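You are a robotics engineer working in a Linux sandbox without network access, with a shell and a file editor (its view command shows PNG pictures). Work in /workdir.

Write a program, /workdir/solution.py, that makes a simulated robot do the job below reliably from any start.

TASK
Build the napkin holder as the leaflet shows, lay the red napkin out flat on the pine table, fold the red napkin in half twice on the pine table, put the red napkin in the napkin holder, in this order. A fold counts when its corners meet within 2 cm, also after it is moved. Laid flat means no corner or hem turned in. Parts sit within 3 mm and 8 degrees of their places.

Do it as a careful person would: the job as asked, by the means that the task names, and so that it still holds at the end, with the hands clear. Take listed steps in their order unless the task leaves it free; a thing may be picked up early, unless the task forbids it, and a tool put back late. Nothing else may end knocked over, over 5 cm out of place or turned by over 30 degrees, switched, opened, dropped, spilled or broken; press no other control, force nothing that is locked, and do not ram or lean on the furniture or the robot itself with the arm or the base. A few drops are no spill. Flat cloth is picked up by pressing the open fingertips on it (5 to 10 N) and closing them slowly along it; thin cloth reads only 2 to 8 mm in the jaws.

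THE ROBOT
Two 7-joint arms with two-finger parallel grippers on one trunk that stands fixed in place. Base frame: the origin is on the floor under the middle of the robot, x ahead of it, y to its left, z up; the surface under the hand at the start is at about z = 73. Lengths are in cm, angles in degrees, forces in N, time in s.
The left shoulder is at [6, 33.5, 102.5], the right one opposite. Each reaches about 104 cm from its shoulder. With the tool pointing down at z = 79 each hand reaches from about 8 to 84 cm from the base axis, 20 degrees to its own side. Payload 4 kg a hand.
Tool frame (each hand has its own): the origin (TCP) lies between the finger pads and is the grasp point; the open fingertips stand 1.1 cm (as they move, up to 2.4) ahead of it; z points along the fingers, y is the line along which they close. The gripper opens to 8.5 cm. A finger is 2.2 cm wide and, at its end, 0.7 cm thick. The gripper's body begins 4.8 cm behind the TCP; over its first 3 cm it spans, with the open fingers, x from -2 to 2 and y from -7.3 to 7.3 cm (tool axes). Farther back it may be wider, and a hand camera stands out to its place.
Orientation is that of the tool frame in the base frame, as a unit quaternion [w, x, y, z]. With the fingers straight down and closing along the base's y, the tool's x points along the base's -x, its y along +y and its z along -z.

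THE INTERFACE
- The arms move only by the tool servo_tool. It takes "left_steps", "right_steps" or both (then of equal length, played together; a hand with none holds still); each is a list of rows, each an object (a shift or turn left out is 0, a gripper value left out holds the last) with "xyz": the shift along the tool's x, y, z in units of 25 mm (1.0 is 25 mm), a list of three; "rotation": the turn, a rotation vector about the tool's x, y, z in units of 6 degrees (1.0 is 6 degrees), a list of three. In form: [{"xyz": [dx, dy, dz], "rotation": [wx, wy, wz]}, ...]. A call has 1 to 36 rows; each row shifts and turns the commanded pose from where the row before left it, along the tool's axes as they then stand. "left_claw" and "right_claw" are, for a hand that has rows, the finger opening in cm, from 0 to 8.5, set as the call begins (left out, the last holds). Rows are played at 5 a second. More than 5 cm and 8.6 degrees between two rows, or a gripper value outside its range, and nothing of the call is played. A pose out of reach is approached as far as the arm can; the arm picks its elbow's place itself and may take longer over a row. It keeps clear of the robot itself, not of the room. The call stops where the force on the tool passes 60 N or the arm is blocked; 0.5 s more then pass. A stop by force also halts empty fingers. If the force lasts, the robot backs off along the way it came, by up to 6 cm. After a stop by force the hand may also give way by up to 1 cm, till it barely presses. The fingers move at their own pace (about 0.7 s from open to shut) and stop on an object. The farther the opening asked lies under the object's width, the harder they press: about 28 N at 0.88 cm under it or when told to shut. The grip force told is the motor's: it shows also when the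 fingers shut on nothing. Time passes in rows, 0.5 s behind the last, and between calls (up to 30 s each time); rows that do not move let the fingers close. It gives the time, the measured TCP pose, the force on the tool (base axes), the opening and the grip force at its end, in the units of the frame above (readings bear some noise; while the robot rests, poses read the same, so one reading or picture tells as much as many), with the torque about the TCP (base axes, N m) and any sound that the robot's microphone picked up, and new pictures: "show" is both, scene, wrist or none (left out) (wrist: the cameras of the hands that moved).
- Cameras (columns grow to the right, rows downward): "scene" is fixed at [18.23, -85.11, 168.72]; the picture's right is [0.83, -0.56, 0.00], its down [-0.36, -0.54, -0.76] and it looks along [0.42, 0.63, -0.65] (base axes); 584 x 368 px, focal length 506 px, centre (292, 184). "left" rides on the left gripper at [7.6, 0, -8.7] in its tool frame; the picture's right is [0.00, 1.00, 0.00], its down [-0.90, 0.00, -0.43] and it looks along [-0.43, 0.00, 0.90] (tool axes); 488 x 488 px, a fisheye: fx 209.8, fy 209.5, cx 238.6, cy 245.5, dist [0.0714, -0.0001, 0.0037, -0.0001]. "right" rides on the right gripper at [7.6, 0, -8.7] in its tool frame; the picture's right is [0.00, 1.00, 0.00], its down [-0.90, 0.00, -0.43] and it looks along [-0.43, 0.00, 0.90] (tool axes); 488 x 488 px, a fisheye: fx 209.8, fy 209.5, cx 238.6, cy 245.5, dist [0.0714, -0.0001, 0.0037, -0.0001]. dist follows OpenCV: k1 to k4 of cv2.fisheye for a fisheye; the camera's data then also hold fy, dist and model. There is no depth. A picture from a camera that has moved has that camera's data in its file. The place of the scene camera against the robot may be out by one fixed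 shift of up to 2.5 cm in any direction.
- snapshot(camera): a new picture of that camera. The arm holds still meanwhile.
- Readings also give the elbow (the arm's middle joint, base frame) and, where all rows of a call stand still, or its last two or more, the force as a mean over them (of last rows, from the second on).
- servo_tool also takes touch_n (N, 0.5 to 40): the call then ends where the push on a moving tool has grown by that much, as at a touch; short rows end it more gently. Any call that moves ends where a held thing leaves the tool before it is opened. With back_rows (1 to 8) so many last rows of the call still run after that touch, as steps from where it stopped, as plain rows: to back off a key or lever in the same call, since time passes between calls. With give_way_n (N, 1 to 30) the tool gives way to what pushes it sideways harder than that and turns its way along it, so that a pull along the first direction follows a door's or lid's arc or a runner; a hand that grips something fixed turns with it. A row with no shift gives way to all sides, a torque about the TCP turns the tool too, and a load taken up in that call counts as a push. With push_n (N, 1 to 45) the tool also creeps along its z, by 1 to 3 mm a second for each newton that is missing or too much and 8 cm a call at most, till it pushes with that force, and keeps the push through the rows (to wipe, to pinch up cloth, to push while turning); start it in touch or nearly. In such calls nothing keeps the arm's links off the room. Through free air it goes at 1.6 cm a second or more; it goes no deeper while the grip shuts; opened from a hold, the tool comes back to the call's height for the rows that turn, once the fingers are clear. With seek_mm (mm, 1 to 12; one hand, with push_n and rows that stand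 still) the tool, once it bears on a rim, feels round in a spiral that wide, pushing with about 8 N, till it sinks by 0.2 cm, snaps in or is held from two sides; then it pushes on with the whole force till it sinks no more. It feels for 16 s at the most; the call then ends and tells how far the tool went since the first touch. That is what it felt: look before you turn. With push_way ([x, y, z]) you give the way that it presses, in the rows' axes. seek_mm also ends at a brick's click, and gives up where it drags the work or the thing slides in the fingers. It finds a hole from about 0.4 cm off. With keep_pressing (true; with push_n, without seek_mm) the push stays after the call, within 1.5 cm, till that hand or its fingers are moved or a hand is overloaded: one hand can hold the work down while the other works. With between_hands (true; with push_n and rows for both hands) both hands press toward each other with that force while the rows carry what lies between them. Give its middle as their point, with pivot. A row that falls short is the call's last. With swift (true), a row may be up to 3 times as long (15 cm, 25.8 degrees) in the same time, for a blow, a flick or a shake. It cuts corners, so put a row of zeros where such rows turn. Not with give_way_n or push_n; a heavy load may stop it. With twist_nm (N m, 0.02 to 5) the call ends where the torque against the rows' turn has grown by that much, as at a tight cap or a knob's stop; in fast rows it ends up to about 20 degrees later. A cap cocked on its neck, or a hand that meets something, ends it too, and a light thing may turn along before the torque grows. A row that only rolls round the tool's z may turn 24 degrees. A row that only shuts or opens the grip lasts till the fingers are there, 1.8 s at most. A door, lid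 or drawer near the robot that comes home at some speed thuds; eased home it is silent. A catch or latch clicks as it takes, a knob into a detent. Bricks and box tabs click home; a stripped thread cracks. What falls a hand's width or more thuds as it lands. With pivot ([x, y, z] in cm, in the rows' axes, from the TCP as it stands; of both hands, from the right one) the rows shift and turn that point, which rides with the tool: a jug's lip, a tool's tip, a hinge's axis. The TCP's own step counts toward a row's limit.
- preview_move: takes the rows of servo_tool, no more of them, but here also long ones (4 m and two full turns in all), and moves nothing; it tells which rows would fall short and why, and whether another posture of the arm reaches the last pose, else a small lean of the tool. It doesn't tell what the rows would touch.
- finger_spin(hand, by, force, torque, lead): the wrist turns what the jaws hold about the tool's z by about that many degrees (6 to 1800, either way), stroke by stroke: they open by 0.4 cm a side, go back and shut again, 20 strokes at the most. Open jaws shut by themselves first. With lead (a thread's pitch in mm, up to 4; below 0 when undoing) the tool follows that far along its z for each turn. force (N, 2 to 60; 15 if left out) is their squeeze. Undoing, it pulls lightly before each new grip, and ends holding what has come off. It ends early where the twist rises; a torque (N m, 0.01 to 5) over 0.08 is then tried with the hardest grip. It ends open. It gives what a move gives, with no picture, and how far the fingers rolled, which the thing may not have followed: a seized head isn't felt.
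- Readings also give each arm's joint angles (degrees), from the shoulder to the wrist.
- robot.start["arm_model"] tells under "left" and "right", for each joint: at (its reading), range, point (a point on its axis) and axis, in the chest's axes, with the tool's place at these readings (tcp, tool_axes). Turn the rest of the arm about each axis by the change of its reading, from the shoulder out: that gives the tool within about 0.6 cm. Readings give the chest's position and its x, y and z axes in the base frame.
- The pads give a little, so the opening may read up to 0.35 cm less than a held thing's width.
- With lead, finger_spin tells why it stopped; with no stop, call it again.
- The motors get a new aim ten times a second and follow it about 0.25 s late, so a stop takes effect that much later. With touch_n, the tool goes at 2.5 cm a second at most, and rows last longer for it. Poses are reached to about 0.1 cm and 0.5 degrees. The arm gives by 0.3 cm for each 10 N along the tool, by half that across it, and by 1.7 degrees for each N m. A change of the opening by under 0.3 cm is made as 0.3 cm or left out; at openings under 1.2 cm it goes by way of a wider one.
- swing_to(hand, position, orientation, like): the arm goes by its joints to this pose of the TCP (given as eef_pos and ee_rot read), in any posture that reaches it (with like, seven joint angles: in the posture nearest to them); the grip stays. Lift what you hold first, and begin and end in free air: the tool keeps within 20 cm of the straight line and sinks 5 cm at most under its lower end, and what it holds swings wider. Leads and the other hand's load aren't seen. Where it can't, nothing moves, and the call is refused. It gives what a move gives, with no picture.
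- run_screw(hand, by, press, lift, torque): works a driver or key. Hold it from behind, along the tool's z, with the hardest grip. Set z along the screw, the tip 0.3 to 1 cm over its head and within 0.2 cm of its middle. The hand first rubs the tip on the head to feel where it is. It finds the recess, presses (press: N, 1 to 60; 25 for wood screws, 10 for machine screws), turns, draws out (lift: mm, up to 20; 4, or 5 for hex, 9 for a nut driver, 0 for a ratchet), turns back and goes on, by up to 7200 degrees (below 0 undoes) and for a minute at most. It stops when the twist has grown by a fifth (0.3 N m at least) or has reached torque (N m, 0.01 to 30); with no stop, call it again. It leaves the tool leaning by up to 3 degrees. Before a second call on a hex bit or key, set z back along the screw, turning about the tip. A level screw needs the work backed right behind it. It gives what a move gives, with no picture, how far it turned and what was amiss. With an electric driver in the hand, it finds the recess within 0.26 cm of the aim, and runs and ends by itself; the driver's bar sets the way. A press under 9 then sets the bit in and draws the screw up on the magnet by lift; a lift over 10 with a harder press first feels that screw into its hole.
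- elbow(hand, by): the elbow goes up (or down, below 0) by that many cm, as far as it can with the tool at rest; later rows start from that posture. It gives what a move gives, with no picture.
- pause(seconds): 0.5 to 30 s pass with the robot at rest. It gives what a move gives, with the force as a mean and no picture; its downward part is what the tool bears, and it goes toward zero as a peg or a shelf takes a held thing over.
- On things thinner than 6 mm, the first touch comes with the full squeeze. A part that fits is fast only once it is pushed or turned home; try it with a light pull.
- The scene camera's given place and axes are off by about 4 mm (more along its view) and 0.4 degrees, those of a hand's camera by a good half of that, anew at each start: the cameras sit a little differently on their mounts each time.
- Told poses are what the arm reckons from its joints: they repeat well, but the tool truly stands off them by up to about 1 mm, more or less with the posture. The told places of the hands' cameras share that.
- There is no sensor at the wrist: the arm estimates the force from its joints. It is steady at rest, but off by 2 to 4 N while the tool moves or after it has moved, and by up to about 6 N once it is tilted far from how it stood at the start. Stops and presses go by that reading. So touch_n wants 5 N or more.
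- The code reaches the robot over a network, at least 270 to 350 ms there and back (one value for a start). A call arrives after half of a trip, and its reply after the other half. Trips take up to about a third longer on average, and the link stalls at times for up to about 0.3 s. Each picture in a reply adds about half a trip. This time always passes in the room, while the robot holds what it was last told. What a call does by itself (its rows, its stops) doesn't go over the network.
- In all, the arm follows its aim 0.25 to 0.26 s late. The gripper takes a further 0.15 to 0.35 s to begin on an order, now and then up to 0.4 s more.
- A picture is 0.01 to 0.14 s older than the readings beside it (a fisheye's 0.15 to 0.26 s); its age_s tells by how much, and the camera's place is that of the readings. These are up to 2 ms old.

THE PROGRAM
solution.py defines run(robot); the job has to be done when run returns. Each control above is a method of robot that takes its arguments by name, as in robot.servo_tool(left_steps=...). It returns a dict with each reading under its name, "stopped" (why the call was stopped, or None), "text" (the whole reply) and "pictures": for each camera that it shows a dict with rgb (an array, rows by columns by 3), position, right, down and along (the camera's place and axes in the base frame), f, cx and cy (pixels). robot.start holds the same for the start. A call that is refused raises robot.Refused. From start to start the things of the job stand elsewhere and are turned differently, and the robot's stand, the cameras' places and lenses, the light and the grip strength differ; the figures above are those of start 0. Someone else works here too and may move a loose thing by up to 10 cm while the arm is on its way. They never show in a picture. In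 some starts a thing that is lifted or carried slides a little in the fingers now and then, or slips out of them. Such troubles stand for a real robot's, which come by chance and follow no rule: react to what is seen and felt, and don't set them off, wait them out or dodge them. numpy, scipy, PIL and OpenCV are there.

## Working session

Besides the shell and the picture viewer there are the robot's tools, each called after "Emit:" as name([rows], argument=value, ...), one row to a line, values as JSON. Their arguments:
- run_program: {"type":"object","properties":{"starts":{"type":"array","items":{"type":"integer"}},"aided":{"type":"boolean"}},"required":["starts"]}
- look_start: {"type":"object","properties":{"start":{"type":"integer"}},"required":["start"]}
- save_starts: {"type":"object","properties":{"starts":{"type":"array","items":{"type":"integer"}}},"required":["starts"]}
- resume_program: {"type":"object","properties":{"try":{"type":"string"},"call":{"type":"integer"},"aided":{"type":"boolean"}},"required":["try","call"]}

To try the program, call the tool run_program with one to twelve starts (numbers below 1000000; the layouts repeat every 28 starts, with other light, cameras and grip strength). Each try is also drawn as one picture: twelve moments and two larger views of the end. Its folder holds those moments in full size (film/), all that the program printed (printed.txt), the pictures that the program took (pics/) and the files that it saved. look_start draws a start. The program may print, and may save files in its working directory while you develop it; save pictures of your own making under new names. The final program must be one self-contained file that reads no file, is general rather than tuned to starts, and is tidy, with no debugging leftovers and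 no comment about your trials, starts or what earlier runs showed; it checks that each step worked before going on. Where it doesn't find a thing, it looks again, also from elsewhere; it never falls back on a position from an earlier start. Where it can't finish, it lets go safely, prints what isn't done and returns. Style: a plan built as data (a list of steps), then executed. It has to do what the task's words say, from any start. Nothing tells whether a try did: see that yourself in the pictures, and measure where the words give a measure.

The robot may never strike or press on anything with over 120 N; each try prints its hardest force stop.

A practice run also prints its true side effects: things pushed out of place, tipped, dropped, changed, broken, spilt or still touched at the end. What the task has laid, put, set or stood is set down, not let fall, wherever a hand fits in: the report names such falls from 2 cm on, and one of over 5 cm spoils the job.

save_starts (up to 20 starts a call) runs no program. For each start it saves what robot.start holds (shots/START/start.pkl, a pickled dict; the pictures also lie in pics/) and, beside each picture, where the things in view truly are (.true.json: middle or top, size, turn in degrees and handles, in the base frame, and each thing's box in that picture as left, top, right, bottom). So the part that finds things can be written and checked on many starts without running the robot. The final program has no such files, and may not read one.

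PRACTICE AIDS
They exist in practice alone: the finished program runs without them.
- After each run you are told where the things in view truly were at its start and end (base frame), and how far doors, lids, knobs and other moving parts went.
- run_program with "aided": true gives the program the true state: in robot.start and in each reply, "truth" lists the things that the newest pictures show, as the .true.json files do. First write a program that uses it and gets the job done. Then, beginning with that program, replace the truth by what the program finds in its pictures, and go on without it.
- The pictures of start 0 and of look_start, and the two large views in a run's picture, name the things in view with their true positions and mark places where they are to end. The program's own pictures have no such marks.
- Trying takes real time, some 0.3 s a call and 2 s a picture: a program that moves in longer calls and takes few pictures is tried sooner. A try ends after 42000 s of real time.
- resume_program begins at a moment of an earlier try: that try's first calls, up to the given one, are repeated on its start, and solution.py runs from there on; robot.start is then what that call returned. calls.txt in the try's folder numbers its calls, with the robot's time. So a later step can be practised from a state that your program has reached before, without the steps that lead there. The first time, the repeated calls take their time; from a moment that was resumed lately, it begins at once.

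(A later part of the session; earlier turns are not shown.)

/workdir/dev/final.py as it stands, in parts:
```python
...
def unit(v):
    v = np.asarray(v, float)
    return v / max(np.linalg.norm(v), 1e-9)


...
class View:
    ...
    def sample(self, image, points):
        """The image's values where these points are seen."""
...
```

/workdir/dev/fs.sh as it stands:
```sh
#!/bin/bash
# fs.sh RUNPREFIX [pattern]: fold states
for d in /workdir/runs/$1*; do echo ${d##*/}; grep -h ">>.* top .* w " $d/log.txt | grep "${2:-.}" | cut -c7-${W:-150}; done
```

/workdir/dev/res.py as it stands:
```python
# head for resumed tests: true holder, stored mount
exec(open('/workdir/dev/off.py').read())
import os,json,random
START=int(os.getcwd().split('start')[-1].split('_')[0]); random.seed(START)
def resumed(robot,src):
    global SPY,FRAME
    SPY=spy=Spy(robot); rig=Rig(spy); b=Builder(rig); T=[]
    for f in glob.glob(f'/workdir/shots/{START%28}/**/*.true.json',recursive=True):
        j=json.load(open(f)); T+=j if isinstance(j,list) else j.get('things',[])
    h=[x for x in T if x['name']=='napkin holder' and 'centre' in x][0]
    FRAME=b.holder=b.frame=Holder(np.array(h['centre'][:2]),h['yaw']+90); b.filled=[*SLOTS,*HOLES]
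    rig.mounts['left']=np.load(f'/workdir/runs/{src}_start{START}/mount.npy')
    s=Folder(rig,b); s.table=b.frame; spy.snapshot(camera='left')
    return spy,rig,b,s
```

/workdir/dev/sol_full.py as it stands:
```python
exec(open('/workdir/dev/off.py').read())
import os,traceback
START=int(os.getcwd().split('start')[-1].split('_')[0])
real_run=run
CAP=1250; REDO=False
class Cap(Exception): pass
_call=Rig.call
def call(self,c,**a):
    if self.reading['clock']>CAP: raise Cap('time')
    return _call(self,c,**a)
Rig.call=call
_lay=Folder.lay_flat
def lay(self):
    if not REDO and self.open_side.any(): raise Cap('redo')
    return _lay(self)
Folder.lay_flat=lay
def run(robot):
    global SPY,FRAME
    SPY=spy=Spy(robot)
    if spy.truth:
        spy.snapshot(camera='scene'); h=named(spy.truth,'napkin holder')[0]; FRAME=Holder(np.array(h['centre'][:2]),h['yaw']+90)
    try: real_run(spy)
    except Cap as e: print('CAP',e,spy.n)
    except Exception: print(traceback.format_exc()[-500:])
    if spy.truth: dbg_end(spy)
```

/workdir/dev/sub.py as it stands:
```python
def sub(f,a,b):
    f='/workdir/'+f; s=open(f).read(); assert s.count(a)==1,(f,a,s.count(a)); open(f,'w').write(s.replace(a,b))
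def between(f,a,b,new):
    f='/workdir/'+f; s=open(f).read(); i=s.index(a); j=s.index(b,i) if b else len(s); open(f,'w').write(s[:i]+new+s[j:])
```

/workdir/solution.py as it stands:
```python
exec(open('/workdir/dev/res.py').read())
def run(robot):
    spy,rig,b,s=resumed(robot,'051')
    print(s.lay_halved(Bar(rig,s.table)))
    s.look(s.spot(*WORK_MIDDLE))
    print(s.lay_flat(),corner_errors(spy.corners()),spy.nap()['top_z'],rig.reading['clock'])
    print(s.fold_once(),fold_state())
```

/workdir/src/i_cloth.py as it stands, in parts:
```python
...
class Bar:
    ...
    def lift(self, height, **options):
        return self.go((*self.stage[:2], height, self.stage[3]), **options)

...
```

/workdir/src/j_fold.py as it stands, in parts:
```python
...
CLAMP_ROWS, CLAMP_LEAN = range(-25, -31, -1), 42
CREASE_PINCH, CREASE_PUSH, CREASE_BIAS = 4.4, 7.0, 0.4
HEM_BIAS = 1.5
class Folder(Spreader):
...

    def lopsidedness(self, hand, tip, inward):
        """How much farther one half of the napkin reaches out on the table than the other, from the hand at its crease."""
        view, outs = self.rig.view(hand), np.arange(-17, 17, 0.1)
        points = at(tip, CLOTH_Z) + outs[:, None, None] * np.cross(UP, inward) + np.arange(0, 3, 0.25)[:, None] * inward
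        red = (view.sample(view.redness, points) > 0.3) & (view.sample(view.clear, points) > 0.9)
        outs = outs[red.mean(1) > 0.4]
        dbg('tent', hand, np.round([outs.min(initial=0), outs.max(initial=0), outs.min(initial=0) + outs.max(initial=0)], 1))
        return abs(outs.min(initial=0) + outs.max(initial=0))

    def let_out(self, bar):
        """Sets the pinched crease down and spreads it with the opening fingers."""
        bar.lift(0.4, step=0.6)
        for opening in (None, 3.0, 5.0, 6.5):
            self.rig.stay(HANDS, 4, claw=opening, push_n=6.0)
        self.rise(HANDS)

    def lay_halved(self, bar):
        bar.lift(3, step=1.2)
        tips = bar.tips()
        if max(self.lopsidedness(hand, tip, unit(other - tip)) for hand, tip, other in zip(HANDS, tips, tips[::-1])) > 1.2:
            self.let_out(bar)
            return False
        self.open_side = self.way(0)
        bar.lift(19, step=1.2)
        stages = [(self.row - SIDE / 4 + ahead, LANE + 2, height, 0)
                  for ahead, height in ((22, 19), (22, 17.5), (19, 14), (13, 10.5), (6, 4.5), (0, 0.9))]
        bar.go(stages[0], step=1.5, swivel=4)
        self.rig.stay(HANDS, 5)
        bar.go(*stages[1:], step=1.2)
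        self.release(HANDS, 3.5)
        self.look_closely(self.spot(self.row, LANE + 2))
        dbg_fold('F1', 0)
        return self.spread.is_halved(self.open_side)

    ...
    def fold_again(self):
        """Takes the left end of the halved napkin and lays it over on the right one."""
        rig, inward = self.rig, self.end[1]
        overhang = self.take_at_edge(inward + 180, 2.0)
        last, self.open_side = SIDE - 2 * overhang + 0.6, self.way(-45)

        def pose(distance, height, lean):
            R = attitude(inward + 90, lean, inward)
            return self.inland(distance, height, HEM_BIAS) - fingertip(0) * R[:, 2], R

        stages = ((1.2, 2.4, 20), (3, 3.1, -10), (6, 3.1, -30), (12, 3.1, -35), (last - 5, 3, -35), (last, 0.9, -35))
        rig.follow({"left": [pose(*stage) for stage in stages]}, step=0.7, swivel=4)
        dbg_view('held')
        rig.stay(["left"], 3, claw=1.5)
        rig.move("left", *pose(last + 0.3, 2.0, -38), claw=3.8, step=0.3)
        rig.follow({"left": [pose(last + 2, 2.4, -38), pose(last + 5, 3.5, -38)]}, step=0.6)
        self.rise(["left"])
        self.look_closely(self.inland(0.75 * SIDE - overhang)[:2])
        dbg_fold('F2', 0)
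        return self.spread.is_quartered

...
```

View /workdir/v/a.png

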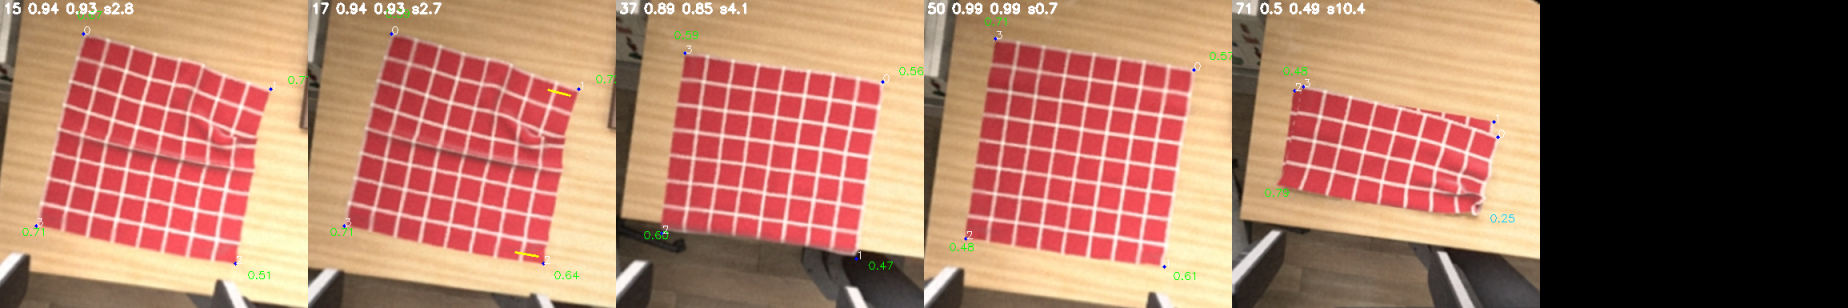

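```bash
cd /workdir && W=125 bash dev/fs.sh 051 "F1\|F2\|END" | sed 's/ w \[.*//; s/ at [-0-9. ]*:/ :/' | grep -v "^051.*[0-9]$"; for s in 1011 1015 1030 1041 1045 1050; do W=125 bash dev/fs.sh 065_start$s "F1\|F2" | tail -2| sed 's/ w \[.*//; s/ at [-0-9. ]*:/ :/'; done
```

```text
F1 307 0-3 -0.1 -0.6 1.5 | 1-2 1.1 0.3 0.0 top 74.6
F2 336 max 1.4 : 0.2 0.2 0.2 | 0.4 -0.2 0.1 | -0.5 -0.4 0.1 | -0.0 0.4 1.1 top 74.4
END 379 max 1.6 : -0.4 -0.2 3.2 | 0.1 0.2 2.8 | 0.2 0.5 2.9 | 0.1 -0.6 4.0 top 77.3
F1 278 0-3 0.3 -0.1 0.8 | 1-2 0.7 0.2 0.0 top 74.3
F2 307 max 1.0 : 0.2 -0.1 0.3 | 0.3 -0.1 0.2 | -0.3 -0.2 0.1 | -0.1 0.2 1.0 top 74.4
END 350 max 1.3 : -0.0 -0.0 3.1 | -0.3 0.2 3.0 | -0.0 0.4 2.9 | 0.3 -0.5 3.7 top 77.1
F1 302 0-3 0.4 0.2 0.0 | 1-2 0.4 0.1 0.5 top 74.4
F2 331 max 1.0 : 0.2 -0.5 0.1 | 0.2 0.4 0.2 | -0.0 0.4 0.1 | -0.4 -0.4 0.2 top 74.6
END 374 max 0.9 : -0.1 0.2 3.7 | -0.3 -0.3 3.4 | 0.0 0.0 2.9 | 0.3 0.0 3.7 top 77.5
F1 343 0-1 0.0 0.0 0.1 | 3-2 0.5 -0.0 0.3 top 74.4
F2 372 0-1 0.0 -0.1 0.0 | 3-2 -6.1 -19.4 0.2 top 76.3
F1 296 0-3 0.2 0.0 0.4 | 1-2 0.3 0.3 0.0 top 74.2
F2 325 max 0.8 : 0.3 0.0 0.2 | -0.1 -0.0 0.2 | -0.3 -0.2 0.1 | 0.1 0.2 0.6 top 74.3
END 368 max 1.0 : -0.1 0.1 3.9 | -0.1 0.1 3.8 | 0.1 0.4 3.8 | 0.1 -0.5 4.3 top 77.3
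F1 333 0-3 -0.0 0.4 0.6 | 1-2 0.4 0.4 0.1 top 74.6
F2 362 max 1.2 : -0.1 -0.0 0.3 | 0.4 -0.2 0.2 | -0.2 -0.4 0.2 | -0.1 0.7 0.5 top 74.3
END 445 max 1.8 : 0.2 -0.1 3.1 | -0.3 0.4 2.9 | 0.0 0.7 2.9 | 0.1 -0.9 3.7 top 77.4
F1 300 0-3 0.4 -0.7 0.3 | 1-2 -2.3 0.1 0.6 top 75.1
F1 265 0-3 0.2 -0.1 1.5 | 1-2 0.9 0.5 0.3 top 74.6
F2 294 max 1.4 : 0.2 -0.1 0.2 | 0.2 -0.2 0.1 | -0.2 -0.4 0.1 | -0.3 0.7 0.9 top 74.3
END 337 max 1.9 : 0.1 0.1 3.1 | -0.1 0.3 3.0 | -0.2 0.5 2.9 | 0.3 -1.0 3.9 top 77.3
F1 293 0-3 0.2 -0.4 0.0 | 1-2 -1.6 0.2 0.1 top 75.3
F1 295 0-3 -0.1 0.2 0.1 | 1-2 0.7 0.2 0.4 top 74.6
F2 324 max 0.7 : 0.0 -0.1 0.2 | 0.2 -0.1 0.2 | -0.3 -0.1 0.1 | 0.0 0.4 0.4 top 74.3
END 367 max 1.0 : 0.1 0.1 3.8 | -0.2 0.1 3.8 | 0.0 0.3 3.7 | 0.1 -0.6 4.1 top 77.2
F1 289 0-3 0.1 -0.2 1.3 | 1-2 0.7 0.1 0.0 top 74.4
F2 318 max 1.2 : 0.1 -0.5 0.1 | 0.5 0.5 0.1 | -0.2 0.3 0.1 | -0.3 -0.3 0.7 top 74.5
END 361 max 1.4 : 0.3 0.1 3.0 | -0.4 -0.1 2.9 | -0.1 0.1 2.9 | 0.3 -0.1 4.1 top 77.2
F1 263 0-3 0.2 0.2 0.0 | 1-2 0.4 0.5 0.1 top 74.1
F2 292 max 0.6 : 0.0 -0.2 0.2 | 0.3 0.1 0.1 | -0.2 -0.3 0.1 | -0.1 0.3 0.3 top 74.2
END 335 max 1.2 : 0.1 0.1 3.1 | -0.1 0.1 3.0 | -0.0 0.5 2.9 | -0.0 -0.6 3.3 top 77.2
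F1 421 0-1 -0.4 0.4 -0.4 | 3-2 -0.1 0.6 -1.1 top 74.3
F2 449 max 2.2 : -0.3 -0.6 1.6 | 0.2 -0.7 0.8 | 0.2 0.3 0.1 | -0.1 1.0 0.1 top 74.8
F1 460 0-3 1.5 1.0 -0.7 | 1-2 1.0 0.2 0.4 top 74.4
F2 488 max 2.4 : 1.0 -0.2 1.2 | 0.4 -0.3 0.3 | -0.5 -0.3 0.1 | -1.0 0.8 0.4 top 74.8
F1 360 0-1 1.7 1.4 0.0 | 3-2 0.7 0.1 0.2 top 74.4
F2 388 max 2.1 : 0.7 -0.5 0.6 | -0.9 0.6 1.4 | -0.2 0.0 0.1 | 0.4 -0.0 0.4 top 74.5
F1 274 0-3 0.1 -1.0 0.3 | 1-2 0.7 -0.7 0.1 top 75.2
F2 302 max 1.9 : 0.2 -0.5 0.2 | 0.2 -0.0 0.4 | -0.7 -0.4 1.0 | 0.3 1.0 0.1 top 76.4
F1 381 0-3 0.6 0.3 0.4 | 1-2 -0.2 1.6 1.3 top 74.4
F2 409 max 1.9 : 0.6 -0.7 1.4 | -0.2 1.0 1.1 | -0.1 -0.2 0.2 | -0.2 -0.2 1.8 top 74.8
F1 223 0-1 1.4 0.3 -0.1 | 3-2 0.8 0.1 -0.4 top 75.5
F2 251 max 1.4 : 0.8 0.2 0.2 | -0.6 -0.1 0.2 | -0.6 -0.1 0.1 | 0.3 -0.0 0.1 top 76.3
```

```bash
cd /workdir && cat > dev/z.py <<'E'
exec(open('dev/sub.py').read())
f='src/j_fold.py'
between(f,'''    def lopsidedness(''','''    def let_out(''','''    def spans(self, hand, tip, inward):
        """How far the two halves of the napkin reach out on the table from a hand that holds up its crease."""
        view, outs = self.rig.view(hand), np.arange(-17, 17, 0.1)
        points = at(tip, CLOTH_Z) + outs[:, None, None] * np.cross(UP, inward) + np.arange(0, 3, 0.25)[:, None] * inward
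        red = (view.sample(view.redness, points) > 0.3) & (view.sample(view.clear, points) > 0.9)
        outs = outs[red.mean(1) > 0.4]
        return -outs.min(initial=0), outs.max(initial=0)

''')
between(f,'''        bar.lift(3, step=1.2)''','''            self.let_out(bar)''','''        for height in (3, 5, 7):
            bar.lift(height, step=1.2)
            tips = bar.tips()
            spans = [self.spans(hand, tip, unit(other - tip)) for hand, tip, other in zip(HANDS, tips, tips[::-1])]
            dbg('tent', height, np.round(spans, 1).tolist())
        if np.ptp(spans) > 2.0:
''')
sub(f,'CREASE_BIAS = 4.4,','CREASE_BIAS = 3.4,')
sub(f,'SIDE - 2 * overhang + 0.6','SIDE - 2 * overhang + 0.95')
sub('dev/sol_full.py','CAP=1250; REDO=False','CAP=1150; REDO=False')
E
python dev/z.py; cp dev/sol_full.py solution.py; python -c "exec(open('solution.py').read().replace(\"int(os.getcwd().split('start')[-1].split('_')[0])\",'0'))"
```

```text
(no output)
```

Emit:
run_program(starts=[1064,1067,1076,1082,1078,1080,1084,1086,1087,1089,1072,1074], aided=true)

```text
start 1064: the program ran to its end; ended at 886 s after 426 calls; force stops 0; side effects: none; picture: runs/069_start1064/film.png
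truly, at the start (base frame, cm): napkin holder middle [71.3, -5.6, 75.0], turned -99.0 degrees; long picket fence middle [77.6, -35.0, 76.3], turned 72.0 degrees; long picket fence middle [74.9, -29.2, 76.3], turned -99.0 degrees; long picket fence middle [69.8, -28.4, 76.3], turned -99.0 degrees; turned green tree middle [62.5, -31.9, 77.4], turned 30.0 degrees; turned green tree middle [66.7, -40.5, 76.2], turned 153.0 degrees; turned green tree middle [52.2, -18.6, 76.2], turned 127.0 degrees; turned green tree middle [56.4, -25.2, 77.4], turned 179.0 degrees; red napkin middle [89.1, 25.2, 74.4], its own corners [[91.4, 28.7, 73.1], [98.2, 23.6, 74.1], [93.4, 14.5, 73.3], [77.2, 32.9, 73.2]], 34% lying open; pine table top [64.9, -26.4, 73.0], turned -100.0 degrees; napkin holder top [71.3, -5.6, 75.8], turned -99.0 degrees; green t-shirt middle [71.0, -64.9, 76.3], its own corners (two of the hem, then the upper outer ends) [[64.5, -64.4, 73.1], [69.3, -64.8, 73.1], [72.6, -75.3, 73.1], [67.0, -56.8, 73.1]], the middle of its top edge [78.5, -67.6, 73.2], 19% lying open; folded green t-shirt middle [63.8, -92.7, 76.1], turned -99.0 degrees; folded green t-shirt middle [64.9, -92.5, 74.0], turned -102.0 degrees
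truly, at the end (base frame, cm): napkin holder middle [71.3, -6.4, 75.0], turned -100.0 degrees; long picket fence middle [82.3, -8.4, 77.1], turned 80.0 degrees; long picket fence middle [73.2, 4.6, 77.1], turned 170.0 degrees; long picket fence middle [69.3, -17.4, 77.1], turned 170.0 degrees; turned green tree middle [84.2, 2.6, 78.2], turned 50.0 degrees; turned green tree middle [58.3, -15.5, 78.2], turned 29.0 degrees; turned green tree middle [62.2, 6.6, 78.2], turned 156.0 degrees; turned green tree middle [80.3, -19.4, 78.2], turned 172.0 degrees; red napkin middle [71.2, -5.0, 76.1], its own corners [[65.6, 3.3, 76.3], [65.3, 3.0, 76.0], [65.4, 3.3, 75.9], [65.7, 2.9, 76.5]], 25% lying open; pine table top [64.9, -26.4, 73.0], turned -100.0 degrees; napkin holder top [71.3, -6.4, 75.8], turned -100.0 degrees; brown project board middle [70.0, -13.8, 73.6], turned -99.0 degrees; green t-shirt middle [71.0, -64.9, 76.3], its own corners (two of the hem, then the upper outer ends) [[64.5, -64.4, 73.1], [69.3, -64.8, 73.1], [72.6, -75.3, 73.1], [67.0, -56.8, 73.1]], the middle of its top edge [78.5, -67.6, 73.2], 19% lying open
All steps are done.
SEATED 7 max 0.8 at -7.1 7.7 : 0.

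start 1067: the program ran to its end; ended at 797 s after 382 calls; force stops 0; side effects: none; picture: runs/069_start1067/film.png
truly, at the start (base frame, cm): napkin holder middle [69.4, -4.7, 75.0], turned -98.0 degrees; long picket fence middle [78.8, -29.0, 76.3], turned -98.0 degrees; long picket fence middle [63.1, -23.9, 76.3], turned 77.0 degrees; long picket fence middle [70.6, -28.5, 76.3], turned -131.0 degrees; turned green tree middle [68.4, -38.9, 76.2], turned 139.0 degrees; turned green tree middle [61.0, -41.4, 74.3], turned -166.0 degrees; turned green tree middle [46.5, -25.2, 76.2], turned 42.0 degrees; turned green tree middle [51.6, -11.6, 76.2], turned 23.0 degrees; red napkin middle [79.8, 27.4, 74.6], its own corners [[85.2, 32.0, 73.1], [86.3, 22.6, 73.2], [80.0, 18.2, 73.1], [71.8, 37.9, 73.1]], 33% lying open; pine table top [63.5, -25.4, 73.0], turned -98.0 degrees; napkin holder top [69.4, -4.7, 75.8], turned -98.0 degrees; brown project board middle [68.3, -12.9, 73.6], turned -98.0 degrees; green t-shirt middle [71.4, -63.7, 76.3], its own corners (two of the hem, then the upper outer ends) [[64.8, -63.4, 73.1], [69.7, -63.6, 73.1], [73.4, -74.0, 73.1], [67.0, -55.7, 73.1]], the middle of its top edge [79.0, -66.0, 73.2], 19% lying open
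truly, at the end (base frame, cm): napkin holder middle [69.3, -5.7, 75.0], turned -99.0 degrees; long picket fence middle [67.7, -16.8, 77.1], turned 171.0 degrees; long picket fence middle [71.0, 5.4, 77.1], turned -9.0 degrees; long picket fence middle [80.4, -7.4, 77.1], turned -98.0 degrees; turned green tree middle [78.7, -18.4, 78.2], turned -111.0 degrees; turned green tree middle [59.9, 7.1, 78.2], turned -109.0 degrees; turned green tree middle [56.6, -15.1, 78.2], turned 50.0 degrees; turned green tree middle [82.1, 3.7, 78.2], turned 52.0 degrees; red napkin middle [69.3, -4.1, 76.1], its own corners [[63.2, 3.9, 76.2], [62.6, 3.2, 76.0], [63.0, 3.4, 75.9], [63.3, 3.4, 76.9]], 26% lying open; pine table top [63.5, -25.4, 73.0], turned -98.0 degrees; napkin holder top [69.3, -5.7, 75.8], turned -99.0 degrees; brown project board middle [68.3, -12.9, 73.6], turned -98.0 degrees; green t-shirt middle [71.4, -63.7, 76.3], its own corners (two of the hem, then the upper outer ends) [[64.8, -63.4, 73.1], [69.7, -63.6, 73.1], [73.4, -74.0, 73.1], [67.0, -55.7, 73.1]], the middle of its top edge [79.0, -66.0, 73.2], 19% lying open
All steps are done.
SEATED 7 max 1.2 at -7.5 7.2 : 0.

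start 1076: the program ran to its end; ended at 765 s after 376 calls; force stops 0; side effects: none; picture: runs/069_start1076/film.png
truly, at the start (base frame, cm): napkin holder middle [69.9, -11.6, 75.0], turned -101.0 degrees; long picket fence middle [77.0, -44.2, 76.3], turned 93.0 degrees; long picket fence middle [69.5, -33.8, 76.3], turned 117.0 degrees; long picket fence middle [65.2, -45.9, 75.8], turned -71.0 degrees; turned green tree middle [57.2, -45.8, 76.2], turned -74.0 degrees; turned green tree middle [59.0, -37.0, 77.4], turned 108.0 degrees; turned green tree middle [49.5, -21.6, 76.2], turned -150.0 degrees; turned green tree middle [44.6, -29.9, 76.2], turned 140.0 degrees; red napkin middle [86.1, 19.6, 74.5], its own corners [[90.6, 21.0, 73.1], [91.4, 12.1, 74.5], [79.2, 6.1, 73.4], [80.7, 33.7, 73.1]], 39% lying open; pine table top [62.8, -31.9, 73.0], turned -101.0 degrees; napkin holder top [69.9, -11.6, 75.8], turned -101.0 degrees; brown project board middle [68.3, -19.8, 73.6], turned -101.0 degrees
truly, at the end (base frame, cm): napkin holder middle [69.7, -11.6, 75.0], turned -101.0 degrees; long picket fence middle [67.6, -22.6, 77.1], turned 169.0 degrees; long picket fence middle [71.8, -0.6, 77.1], turned 169.0 degrees; long picket fence middle [80.7, -13.8, 77.1], turned 79.0 degrees; turned green tree middle [82.8, -2.8, 78.2], turned -44.0 degrees; turned green tree middle [60.8, 1.5, 78.2], turned 144.0 degrees; turned green tree middle [56.6, -20.5, 78.2], turned -118.0 degrees; turned green tree middle [78.6, -24.8, 78.2], turned 135.0 degrees; red napkin middle [69.7, -10.3, 76.3], its own corners [[63.9, -2.3, 76.1], [63.5, -2.7, 76.0], [63.6, -2.3, 75.9], [63.7, -2.8, 76.5]], 25% lying open; pine table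 top [62.8, -31.9, 73.0], turned -101.0 degrees; napkin holder top [69.7, -11.6, 75.8], turned -101.0 degrees; brown project board middle [68.3, -19.8, 73.6], turned -101.0 degrees
All steps are done.
SEATED 7 max 0.8 at -7.8 7.7 : 0.

start 1082: the program ran to its end; ended at 1152 s after 522 calls; force stops 0; side effects: none; picture: runs/069_start1082/film.png
truly, at the start (base frame, cm): napkin holder middle [69.3, -9.5, 75.0], turned -101.0 degrees; long picket fence middle [77.1, -34.3, 76.3], turned -101.0 degrees; long picket fence middle [72.0, -33.3, 76.3], turned -101.0 degrees; long picket fence middle [62.0, -34.6, 76.3], turned -24.0 degrees; turned green tree middle [60.6, -43.0, 76.2], turned -138.0 degrees; turned green tree middle [67.8, -43.2, 76.2], turned -144.0 degrees; turned green tree middle [57.0, -25.0, 77.4], turned -107.0 degrees; turned green tree middle [48.0, -20.9, 76.2], turned 81.0 degrees; red napkin middle [91.2, 19.5, 74.6], its own corners [[95.7, 21.1, 73.1], [96.5, 12.6, 73.2], [85.6, 10.5, 73.1], [88.3, 32.8, 73.1]], 36% lying open; pine table top [62.1, -29.8, 73.0], turned -101.0 degrees; napkin holder top [69.3, -9.5, 75.8], turned -101.0 degrees; brown project board middle [67.7, -17.7, 73.6], turned -101.0 degrees
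truly, at the end (base frame, cm): napkin holder middle [69.2, -10.6, 75.0], turned -103.0 degrees; long picket fence middle [66.7, -21.5, 77.1], turned 167.0 degrees; long picket fence middle [71.6, 0.3, 77.1], turned 167.0 degrees; long picket fence middle [80.1, -13.1, 77.1], turned 77.0 degrees; turned green tree middle [77.6, -24.0, 78.2], turned 135.0 degrees; turned green tree middle [60.6, 2.7, 78.2], turned -109.0 degrees; turned green tree middle [82.5, -2.1, 78.2], turned -159.0 degrees; turned green tree middle [55.8, -19.2, 78.2], turned 106.0 degrees; red napkin middle [69.9, 31.0, 73.4], its own corners [[79.1, 39.8, 73.1], [89.0, 21.6, 73.1], [63.9, 14.2, 73.1], [50.9, 41.6, 73.1]], 88% lying open; pine table top [62.1, -29.8, 73.0], turned -101.0 degrees; napkin holder top [69.2, -10.6, 75.8], turned -103.0 degrees; brown project board middle [67.7, -17.7, 73.6], turned -101.0 degrees
CAP time 521
SEATED 7 0-1 -13.2 16.0 0.0 | 3-2

start 1078: the program ran to its end; ended at 749 s after 367 calls; force stops 0; side effects: none; picture: runs/069_start1078/film.png
truly, at the start (base frame, cm): napkin holder middle [65.2, -10.3, 75.0], turned -88.0 degrees; long picket fence middle [78.3, -29.6, 76.3], turned 93.0 degrees; long picket fence middle [73.2, -32.8, 76.3], turned -88.0 degrees; long picket fence middle [68.0, -33.0, 76.3], turned -88.0 degrees; turned green tree middle [62.8, -35.7, 77.4], turned 69.0 degrees; turned green tree middle [68.9, -44.1, 76.2], turned 151.0 degrees; turned green tree middle [54.6, -36.4, 77.4], turned 168.0 degrees; turned green tree middle [48.9, -35.5, 76.2], turned 84.0 degrees; red napkin middle [67.3, 22.0, 74.9], its own corners [[70.7, 26.0, 73.1], [73.5, 18.5, 73.3], [69.5, 11.4, 73.1], [58.7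, 30.3, 73.3]], 31% lying open; pine table top [62.8, -31.7, 73.0], turned -88.0 degrees; napkin holder top [65.2, -10.3, 75.8], turned -88.0 degrees
truly, at the end (base frame, cm): napkin holder middle [65.1, -10.8, 75.0], turned -89.0 degrees; long picket fence middle [64.9, 0.4, 77.1], turned 1.0 degrees; long picket fence middle [76.3, -10.6, 77.1], turned 91.0 degrees; long picket fence middle [65.3, -22.0, 77.1], turned 1.0 degrees; turned green tree middle [76.1, 0.6, 78.2], turned 78.0 degrees; turned green tree middle [54.1, -22.2, 78.2], turned -113.0 degrees; turned green tree middle [76.5, -21.8, 78.2], turned -177.0 degrees; turned green tree middle [53.7, 0.2, 78.2], turned 109.0 degrees; red napkin middle [64.9, -9.9, 76.3], its own corners [[58.1, -2.9, 76.6], [57.7, -2.9, 76.0], [58.0, -2.4, 75.9], [58.2, -3.4, 76.6]], 24% lying open; pine table top [62.8, -31.7, 73.0], turned -88.0 degrees; napkin holder top [65.1, -10.8, 75.8], turned -89.0 degrees; brown project board middle [65.5, -18.6, 73.6], turned -88.0 degrees; carton leaflet middle [64.6, 74.8, 86.3], turned -88.0 degrees
All steps are done.
SEATED 7 max 1.2 at -6.9 7.6 : 0.

start 1080: the program ran to its end; ended at 797 s after 379 calls; force stops 0; side effects: none; picture: runs/069_start1080/film.png
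truly, at the start (base frame, cm): napkin holder middle [66.6, 1.3, 75.0], turned -89.0 degrees; long picket fence middle [77.0, -26.6, 76.3], turned -31.0 degrees; long picket fence middle [73.6, -33.0, 75.1], turned 177.0 degrees; long picket fence middle [65.3, -24.2, 76.3], turned -149.0 degrees; turned green tree middle [77.3, -16.3, 77.4], turned -168.0 degrees; turned green tree middle [61.9, -30.7, 76.2], turned -18.0 degrees; turned green tree middle [46.9, -13.2, 76.2], turned 78.0 degrees; turned green tree middle [55.5, -25.6, 77.4], turned -89.0 degrees; red napkin middle [70.4, 36.3, 74.7], its own corners [[74.1, 39.3, 73.1], [79.2, 33.1, 73.1], [69.5, 28.7, 73.1], [64.9, 47.7, 73.1]], 32% lying open; pine table top [63.8, -20.0, 73.0], turned -89.0 degrees; napkin holder top [66.6, 1.3, 75.8], turned -89.0 degrees; brown project board middle [66.8, -7.0, 73.6], turned -89.0 degrees
truly, at the end (base frame, cm): napkin holder middle [66.3, 1.0, 75.0], turned -90.0 degrees; long picket fence middle [66.2, 12.2, 77.1], turned 1.0 degrees; long picket fence middle [66.4, -10.1, 77.1], turned -180.0 degrees; long picket fence middle [77.5, 1.1, 77.1], turned -90.0 degrees; turned green tree middle [77.6, -10.1, 78.2], turned 155.0 degrees; turned green tree middle [55.1, 12.1, 78.2], turned 26.0 degrees; turned green tree middle [55.2, -10.2, 78.2], turned 87.0 degrees; turned green tree middle [77.4, 12.3, 78.2], turned -63.0 degrees; red napkin middle [65.6, 2.4, 76.1], its own corners [[58.8, 9.7, 76.2], [58.4, 9.1, 76.0], [58.8, 9.5, 76.1], [58.9, 9.4, 76.7]], 26% lying open; pine table top [63.8, -20.0, 73.0], turned -89.0 degrees; napkin holder top [66.3, 1.0, 75.8], turned -90.0 degrees; brown project board middle [66.8, -6.9, 73.6], turned -89.0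 degrees; green t-shirt middle [77.1, -56.7, 76.3], its own corners (two of the hem, then the upper outer ends) [[70.6, -57.4, 73.1], [75.4, -56.9, 73.1], [80.6, -66.6, 73.1], [71.6, -49.5, 73.1]], the middle of its top edge [85.0, -57.9, 73.2], 19% lying open
All steps are done.
SEATED 7 max 0.9 at -7.7 8.3 : 0.

start 1084: the program ran to its end; ended at 808 s after 400 calls; force stops 0; side effects: none; picture: runs/069_start1084/film.png
truly, at the start (base frame, cm): napkin holder middle [70.7, -9.8, 75.0], turned -85.0 degrees; long picket fence middle [86.6, -38.8, 76.3], turned 105.0 degrees; long picket fence middle [67.6, -37.8, 76.3], turned -160.0 degrees; long picket fence middle [76.3, -38.6, 76.3], turned 77.0 degrees; turned green tree middle [71.8, -29.2, 77.4], turned 150.0 degrees; turned green tree middle [70.4, -46.4, 76.2], turned 39.0 degrees; turned green tree middle [58.2, -28.2, 77.4], turned -66.0 degrees; turned green tree middle [55.6, -37.8, 76.2], turned 157.0 degrees; red napkin middle [76.3, 32.7, 74.6], its own corners [[79.4, 35.7, 73.1], [82.3, 28.3, 73.9], [74.1, 24.1, 73.1], [70.3, 44.3, 73.1]], 32% lying open; pine table top [69.5, -31.3, 73.0], turned -85.0 degrees; napkin holder top [70.7, -9.8, 75.8], turned -85.0 degrees; brown project board middle [71.5, -18.1, 73.6], turned -85.0 degrees
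truly, at the end (base frame, cm): napkin holder middle [67.3, -11.9, 75.0], turned -83.0 degrees; long picket fence middle [68.5, -23.0, 77.1], turned -173.0 degrees; long picket fence middle [78.4, -10.6, 77.1], turned -83.0 degrees; long picket fence middle [65.9, -0.8, 77.1], turned 7.0 degrees; turned green tree middle [54.9, -2.1, 78.2], turned 116.0 degrees; turned green tree middle [77.1, 0.5, 78.2], turned 58.0 degrees; turned green tree middle [57.4, -24.3, 78.2], turned -89.0 degrees; turned green tree middle [79.7, -21.8, 78.2], turned 165.0 degrees; red napkin middle [66.3, -11.0, 76.3], its own corners [[58.6, -4.5, 76.0], [58.1, -5.2, 76.0], [58.1, -4.8, 75.9], [59.2, -4.9, 76.6]], 24% lying open; pine table top [69.5, -31.3, 73.0], turned -85.0 degrees; napkin holder top [67.3, -11.9, 75.8], turned -83.0 degrees; brown project board middle [71.5, -18.1, 73.6], turned -85.0 degrees; carton leaflet middle [65.6, 75.1, 86.3], turned -85.0 degrees
All steps are done.
SEATED 7 max 1.3 at -11.7 6.0 : 0

start 1086: the program ran to its end; ended at 383 s after 208 calls; force stops 0; side effects: none; picture: runs/069_start1086/film.png
truly, at the start (base frame, cm): napkin holder middle [72.1, -11.5, 75.0], turned -94.0 degrees; long picket fence middle [66.9, -38.8, 76.3], turned 118.0 degrees; long picket fence middle [78.9, -30.6, 76.3], turned -1.0 degrees; long picket fence middle [76.9, -46.9, 73.6], turned 162.0 degrees; turned green tree middle [73.8, -35.1, 77.4], turned -111.0 degrees; turned green tree middle [66.1, -46.8, 76.2], turned 56.0 degrees; turned green tree middle [54.0, -23.2, 76.2], turned 72.0 degrees; turned green tree middle [50.8, -31.0, 76.2], turned -42.0 degrees; red napkin middle [88.5, 22.4, 74.4], its own corners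 [[91.2, 25.4, 73.0], [95.7, 18.2, 73.4], [91.0, 9.9, 73.3], [78.3, 32.1, 73.2]], 34% lying open; pine table top [67.3, -32.5, 73.0], turned -94.0 degrees; napkin holder top [72.1, -11.5, 75.8], turned -94.0 degrees; brown project board middle [71.4, -19.8, 73.6], turned -94.0 degrees
truly, at the end (base frame, cm): napkin holder middle [71.1, -11.5, 75.0], turned -95.0 degrees; long picket fence middle [82.3, -12.5, 77.1], turned -95.0 degrees; long picket fence middle [78.9, -30.6, 76.3], turned -1.0 degrees; long picket fence middle [72.0, -0.4, 77.1], turned -5.0 degrees; turned green tree middle [73.8, -35.1, 77.4], turned -111.0 degrees; turned green tree middle [66.1, -46.8, 76.2], turned 56.0 degrees; turned green tree middle [54.0, -23.2, 76.2], turned 72.0 degrees; turned green tree middle [50.8, -31.0, 76.2], turned -42.0 degrees; red napkin middle [88.5, 22.4, 74.4], its own corners [[91.2, 25.4, 73.0], [95.7, 18.2, 73.4], [91.0, 9.9, 73.3], [78.3, 32.1, 73.2]], 34% lying open; pine table top [67.3, -32.5, 73.0], turned -94.0 degrees; napkin holder top [71.1, -11.5, 75.8], turned -95.0 degrees; brown project board middle [71.4, -19.8, 73.6], turned -94.0 degrees
Not done: set a fence in the right slot; set a tree in the back left hole; set a tree in the back right hole; set a tree in the front left hole; set a tree in the front right hole; see that the holder is complete; lay the napkin out flat; fold the napkin in half; fold the napkin in half again; put the napkin in the holder; see that the holder is still complete
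SEATED 2 0-1 -5.0 6.9 -0.4 | 3-2

start 1087: the program ran to its end; ended at 857 s after 413 calls; force stops 0; side effects: none; picture: runs/069_start1087/film.png
truly, at the start (base frame, cm): napkin holder middle [65.8, -10.0, 75.0], turned -91.0 degrees; long picket fence middle [78.0, -32.9, 76.3], turned -91.0 degrees; long picket fence middle [59.6, -39.5, 76.3], turned 88.0 degrees; long picket fence middle [64.8, -29.0, 76.3], turned -45.0 degrees; turned green tree middle [71.7, -48.1, 74.3], turned 176.0 degrees; turned green tree middle [65.8, -36.5, 77.4], turned 177.0 degrees; turned green tree middle [49.2, -21.0, 76.2], turned -165.0 degrees; turned green tree middle [44.3, -27.8, 76.2], turned -78.0 degrees; red napkin middle [77.7, 34.3, 74.4], its own corners [[80.5, 36.0, 73.1], [84.8, 29.6, 73.1], [78.6, 23.9, 73.1], [69.4, 45.2, 73.1]], 34% lying open; pine table top [62.6, -28.8, 73.0], turned -91.0 degrees; napkin holder top [65.8, -10.0, 75.8], turned -91.0 degrees; brown project board middle [65.7, -18.3, 73.6], turned -91.0 degrees
truly, at the end (base frame, cm): napkin holder middle [65.7, -10.2, 75.0], turned -91.0 degrees; long picket fence middle [65.5, -21.4, 77.1], turned 179.0 degrees; long picket fence middle [65.9, 1.0, 77.1], turned 179.0 degrees; long picket fence middle [76.9, -10.4, 77.1], turned 89.0 degrees; turned green tree middle [54.7, 1.2, 78.2], turned -50.0 degrees; turned green tree middle [77.1, 0.8, 78.2], turned -150.0 degrees; turned green tree middle [76.7, -21.6, 78.2], turned -156.0 degrees; turned green tree middle [54.3, -21.3, 78.2], turned -76.0 degrees; red napkin middle [65.2, -9.5, 76.4], its own corners [[58.9, -1.6, 76.2], [58.3, -2.3, 76.0], [58.8, -1.9, 75.9], [58.9, -2.3, 76.5]],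 24% lying open; pine table top [62.6, -28.8, 73.0], turned -91.0 degrees; napkin holder top [65.7, -10.2, 75.8], turned -91.0 degrees; brown project board middle [65.7, -18.3, 73.6], turned -91.0 degrees
All steps are done.
SEATED 7 max 0.9 at -7.2 7.9 : 0.

start 1089: the program ran to its end; ended at 834 s after 393 calls; force stops 0; side effects: none; picture: runs/069_start1089/film.png
truly, at the start (base frame, cm): napkin holder middle [63.3, -0.6, 75.0], turned -87.0 degrees; long picket fence middle [73.6, -23.9, 76.3], turned 28.0 degrees; long picket fence middle [60.3, -22.9, 76.3], turned 100.0 degrees; long picket fence middle [66.5, -23.2, 76.3], turned -87.0 degrees; turned green tree middle [70.1, -38.4, 74.3], turned -170.0 degrees; turned green tree middle [61.2, -36.3, 76.2], turned 165.0 degrees; turned green tree middle [54.5, -19.2, 77.4], turned -30.0 degrees; turned green tree middle [45.9, -25.3, 76.2], turned 12.0 degrees; red napkin middle [67.9, 32.5, 74.5], its own corners [[70.3, 36.4, 73.1], [75.3, 29.3, 73.4], [72.6, 20.1, 73.1], [56.8, 39.3, 73.1]], 34% lying open; pine table top [61.2, -22.0, 73.0], turned -87.0 degrees; napkin holder top [63.3, -0.6, 75.8], turned -87.0 degrees; brown project board middle [63.7, -8.8, 73.6], turned -87.0 degrees; napkin holder leaflet middle [91.2, -16.5, 86.3], turned -88.0 degrees
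truly, at the end (base frame, cm): napkin holder middle [63.1, -0.9, 75.0], turned -88.0 degrees; long picket fence middle [74.3, -0.4, 77.1], turned 92.0 degrees; long picket fence middle [62.7, 10.3, 77.1], turned 2.0 degrees; long picket fence middle [63.6, -12.1, 77.1], turned -178.0 degrees; turned green tree middle [52.4, -12.5, 78.2], turned -53.0 degrees; turned green tree middle [51.5, 9.8, 78.2], turned -145.0 degrees; turned green tree middle [74.8, -11.6, 78.2], turned -16.0 degrees; turned green tree middle [73.8, 10.7, 78.2], turned 35.0 degrees; red napkin middle [62.9, 0.0, 76.1], its own corners [[55.3, 6.7, 75.9], [55.0, 6.0, 75.9], [55.1, 6.2, 75.9], [55.4, 6.3, 76.6]], 26% lying open; pine table top [61.2, -22.0, 73.0], turned -87.0 degrees; napkin holder top [63.1, -0.9, 75.8], turned -88.0 degrees; brown project board middle [63.7, -8.8, 73.6], turned -87.0 degrees; green t-shirt middle [75.7, -58.2, 76.3], its own corners (two of the hem, then the upper outer ends) [[69.2, -59.2, 73.1], [74.0, -58.5, 73.1], [79.5, -68.0, 73.1], [69.9, -51.2, 73.1]], the middle of its top edge [83.6, -59.2, 73.2], 19% lying open
All steps are done.
SEATED 7 max 0.9 at -7.7 7.3 : 0.

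start 1072: the program ran to its end; ended at 1152 s after 570 calls; force stops 1, the hardest at 60 N; side effects: none; picture: runs/069_start1072/film.png
truly, at the start (base frame, cm): napkin holder middle [66.1, -6.8, 75.0], turned -89.0 degrees; long picket fence middle [76.5, -41.9, 73.6], turned 163.0 degrees; long picket fence middle [63.2, -43.1, 75.1], turned -17.0 degrees; long picket fence middle [66.4, -27.4, 76.3], turned -113.0 degrees; turned green tree middle [74.7, -31.6, 77.4], turned 13.0 degrees; turned green tree middle [60.3, -33.5, 77.4], turned 37.0 degrees; turned green tree middle [45.5, -32.0, 76.2], turned 172.0 degrees; turned green tree middle [54.9, -24.3, 77.4], turned -127.0 degrees; red napkin middle [71.9, 26.6, 74.7], its own corners [[75.7, 28.3, 73.0], [77.5, 20.5, 73.1], [70.6, 19.1, 73.0], [63.1, 38.8, 73.1]], 35% lying open; pine table top [63.5, -28.2, 73.0], turned -89.0 degrees; napkin holder top [66.1, -6.8, 75.8], turned -89.0 degrees; brown project board middle [66.3, -15.1, 73.6], turned -89.0 degrees; green t-shirt middle [77.1, -64.8, 76.3], its own corners (two of the hem, then the upper outer ends) [[70.6, -65.6, 73.1], [75.4, -65.0, 73.1], [80.7, -74.7, 73.1], [71.6, -57.6, 73.1]], the middle of its top edge [85.0, -65.9, 73.2], 19% lying open
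truly, at the end (base frame, cm): napkin holder middle [65.5, -7.3, 75.0], turned -88.0 degrees; long picket fence middle [65.9, -18.5, 77.1], turned 2.0 degrees; long picket fence middle [76.7, -6.9, 77.1], turned 92.0 degrees; long picket fence middle [65.1, 3.9, 77.1], turned -178.0 degrees; turned green tree middle [77.1, -18.1, 78.2], turned 32.0 degrees; turned green tree middle [76.3, 4.3, 78.2], turned 73.0 degrees; turned green tree middle [54.7, -18.9, 78.2], turned -170.0 degrees; turned green tree middle [53.9, 3.5, 78.2], turned -166.0 degrees; red napkin middle [39.7, 28.2, 73.4], its own corners [[47.4, 20.5, 73.1], [47.0, 20.4, 73.1], [45.8, 19.8, 73.1], [46.8, 21.1, 73.5]], 26% lying open; pine table top [63.5, -28.2, 73.0], turned -89.0 degrees; napkin holder top [65.5, -7.3, 75.8], turned -88.0 degrees; brown project board middle [66.3, -15.1, 73.6], turned -89.0 degrees
CAP time 569
SEATED 7 max 1.7 at -18.9 27.6 :

start 1074: the program ran to its end; ended at 835 s after 399 calls; force stops 0; side effects: none; picture: runs/069_start1074/film.png
truly, at the start (base frame, cm): napkin holder middle [70.2, -6.6, 75.0], turned -97.0 degrees; long picket fence middle [79.7, -30.8, 76.3], turned -97.0 degrees; long picket fence middle [74.6, -30.1, 76.3], turned -97.0 degrees; long picket fence middle [62.2, -34.8, 76.3], turned 70.0 degrees; turned green tree middle [70.4, -31.0, 77.4], turned 180.0 degrees; turned green tree middle [66.4, -41.1, 76.2], turned -111.0 degrees; turned green tree middle [51.1, -16.2, 76.2], turned -163.0 degrees; turned green tree middle [46.0, -30.4, 74.3], turned -47.0 degrees; red napkin middle [78.8, 30.2, 74.7], its own corners [[81.5, 31.1, 73.1], [85.4, 23.4, 73.1], [77.6, 22.0, 73.1], [74.0, 44.0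, 73.2]], 32% lying open; pine table top [64.5, -27.3, 73.0], turned -97.0 degrees; napkin holder top [70.2, -6.6, 75.8], turned -97.0 degrees; green t-shirt middle [72.5, -65.5, 76.3], its own corners (two of the hem, then the upper outer ends) [[65.9, -65.3, 73.1], [70.8, -65.5, 73.1], [74.6, -75.8, 73.1], [68.1, -57.6, 73.1]], the middle of its top edge [80.1, -67.8, 73.2], 19% lying open
truly, at the end (base frame, cm): napkin holder middle [69.9, -7.6, 75.0], turned -98.0 degrees; long picket fence middle [68.3, -18.7, 77.1], turned 172.0 degrees; long picket fence middle [71.5, 3.5, 77.1], turned -8.0 degrees; long picket fence middle [81.0, -9.3, 77.1], turned 82.0 degrees; turned green tree middle [79.3, -20.4, 78.2], turned -165.0 degrees; turned green tree middle [60.5, 5.1, 78.2], turned 10.0 degrees; turned green tree middle [82.6, 1.8, 78.2], turned -147.0 degrees; turned green tree middle [57.2, -17.1, 78.2], turned 33.0 degrees; red napkin middle [70.0, -5.8, 76.3], its own corners [[63.5, 1.8, 76.6], [63.6, 1.6, 76.5], [63.9, 2.0, 76.3], [63.7, 1.1, 76.9]], 25% lying open; pine table top [64.5, -27.3, 73.0], turned -97.0 degrees; napkin holder top [69.9, -7.6, 75.8], turned -98.0 degrees; brown project board middle [69.2, -14.8, 73.6], turned -97.0 degrees
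All steps are done.
SEATED 7 max 1.1 at -7.5 7.4 : -0
```

```bash
cd /workdir; for d in runs/069*; do echo ${d##*start}; grep -h ">> tent [37]\|>> F1\|>> F2\|>> END\|CLAMPSTOP" $d/log.txt | cut -c7-120 | sed 's/ top .*//; s/ at [-0-9. ]*:/ :/'; done
```

```text
1064
tent 3 [[13.6, 13.2], [13.3, 13.6]]
tent 7 [[10.8, 10.6], [10.6, 10.9]]
F1 337 0-3 0.3 -0.1 0.0 | 1-2 0.3 0.2 0.1
F2 365 max 0.7 : 0.1 -0.3 0.3 | 0.2 0.4 0.2 | -0.1 0.1 0.1 | -0.2 -0.2 0.4
END 407 max 0.8 : 0.1 0.2 3.3 | -0.2 -0.2 3.0 | -0.1 0.2 2.9 | 0.2 -0.2 3.5
1067
tent 3 [[13.5, 13.2], [13.3, 13.3]]
tent 7 [[10.8, 10.7], [10.4, 10.7]]
F1 289 0-3 0.2 0.1 0.3 | 1-2 0.6 0.2 0.1
F2 317 max 1.3 : -0.1 -0.6 0.1 | 0.4 0.6 0.1 | -0.1 0.4 0.1 | -0.2 -0.5 0.5
END 359 max 1.2 : 0.1 0.4 3.2 | -0.4 -0.3 3.0 | -0.0 -0.1 2.9 | 0.3 -0.0 3.9
1072
tent 3 [[13.3, 13.3], [13.2, 13.4]]
tent 7 [[10.6, 10.7], [10.6, 11.1]]
F1 542 0-3 0.6 0.4 0.3 | 1-2 1.4 1.0 0.0
1074
tent 3 [[13.6, 13.3], [13.1, 14.0]]
tent 7 [[11.0, 10.8], [10.4, 11.2]]
F1 306 0-3 0.3 0.4 0.0 | 1-2 0.3 0.3 0.1
F2 334 max 0.8 : 0.4 -0.3 0.2 | -0.0 0.0 0.1 | -0.3 -0.1 0.1 | -0.1 0.3 0.3
END 376 max 1.1 : -0.2 0.2 3.6 | -0.1 -0.0 3.5 | 0.2 0.4 3.3 | 0.1 -0.5 3.9
1076
tent 3 [[13.5, 13.3], [13.3, 13.5]]
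tent 7 [[10.9, 10.8], [10.4, 10.9]]
F1 287 0-3 -0.0 0.1 0.4 | 1-2 0.4 0.5 0.1
F2 315 max 0.6 : -0.0 -0.3 0.1 | 0.3 0.3 0.1 | -0.2 -0.1 0.1 | -0.0 0.2 0.4
END 357 max 0.8 : 0.2 0.3 3.1 | -0.1 -0.2 3.0 | -0.1 0.2 2.9 | 0.1 -0.3 3.5
1078
tent 3 [[13.6, 13.3], [13.2, 13.5]]
tent 7 [[10.8, 10.7], [10.8, 10.8]]
F1 278 0-3 0.1 0.3 0.0 | 1-2 0.4 0.4 0.0
F2 306 max 0.9 : 0.1 -0.1 0.7 | 0.2 0.0 0.2 | -0.2 -0.4 0.1 | -0.2 0.4 0.6
END 348 max 1.2 : 0.1 -0.0 3.6 | -0.3 0.0 3.0 | 0.0 0.5 2.9 | 0.2 -0.5 3.6
1080
tent 3 [[13.4, 13.3], [13.2, 13.5]]
tent 7 [[10.9, 10.7], [10.5, 10.7]]
F1 286 0-3 0.4 0.2 0.0 | 1-2 0.5 0.4 0.0
F2 314 max 1.0 : 0.2 -0.5 0.1 | 0.2 0.5 0.1 | -0.2 0.3 0.1 | -0.2 -0.4 0.4
END 356 max 0.9 : 0.1 0.3 3.2 | -0.3 -0.3 3.0 | 0.1 0.1 3.1 | 0.2 -0.0 3.7
1082
1084
tent 3 [[13.4, 13.5], [13.4, 13.6]]
tent 7 [[10.6, 10.8], [10.8, 11.0]]
F1 315 0-3 0.2 0.2 0.8 | 1-2 0.5 0.6 0.0
F2 343 max 1.4 : -0.2 -0.6 0.1 | 0.5 0.7 0.1 | 0.1 0.0 0.1 | -0.4 -0.1 0.6
END 385 max 1.3 : 0.1 0.3 3.0 | -0.4 -0.3 3.0 | -0.4 0.1 2.9 | 0.7 -0.1 3.6
1086
1087
tent 3 [[13.6, 13.2], [13.2, 13.5]]
tent 7 [[10.6, 10.7], [10.5, 11.1]]
F1 316 0-3 0.2 0.3 0.1 | 1-2 0.7 0.7 0.0
F2 344 max 1.4 : -0.0 -0.6 0.1 | 0.4 0.7 0.1 | -0.1 0.1 0.1 | -0.2 -0.1 0.3
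END 386 max 0.9 : 0.2 0.4 3.2 | -0.4 -0.3 3.0 | 0.1 0.1 2.9 | 0.2 -0.3 3.5
1089
tent 3 [[13.7, 13.4], [13.5, 13.5]]
tent 7 [[11.0, 10.8], [10.9, 10.8]]
F1 300 0-3 -0.3 -0.3 1.3 | 1-2 0.5 0.2 0.1
F2 328 max 1.0 : 0.1 -0.5 0.1 | 0.2 0.4 0.1 | -0.3 0.3 0.1 | 0.1 -0.3 0.8
END 370 max 0.9 : 0.1 0.4 2.9 | -0.2 -0.3 2.9 | -0.1 -0.1 2.9 | 0.2 -0.0 3.6
```

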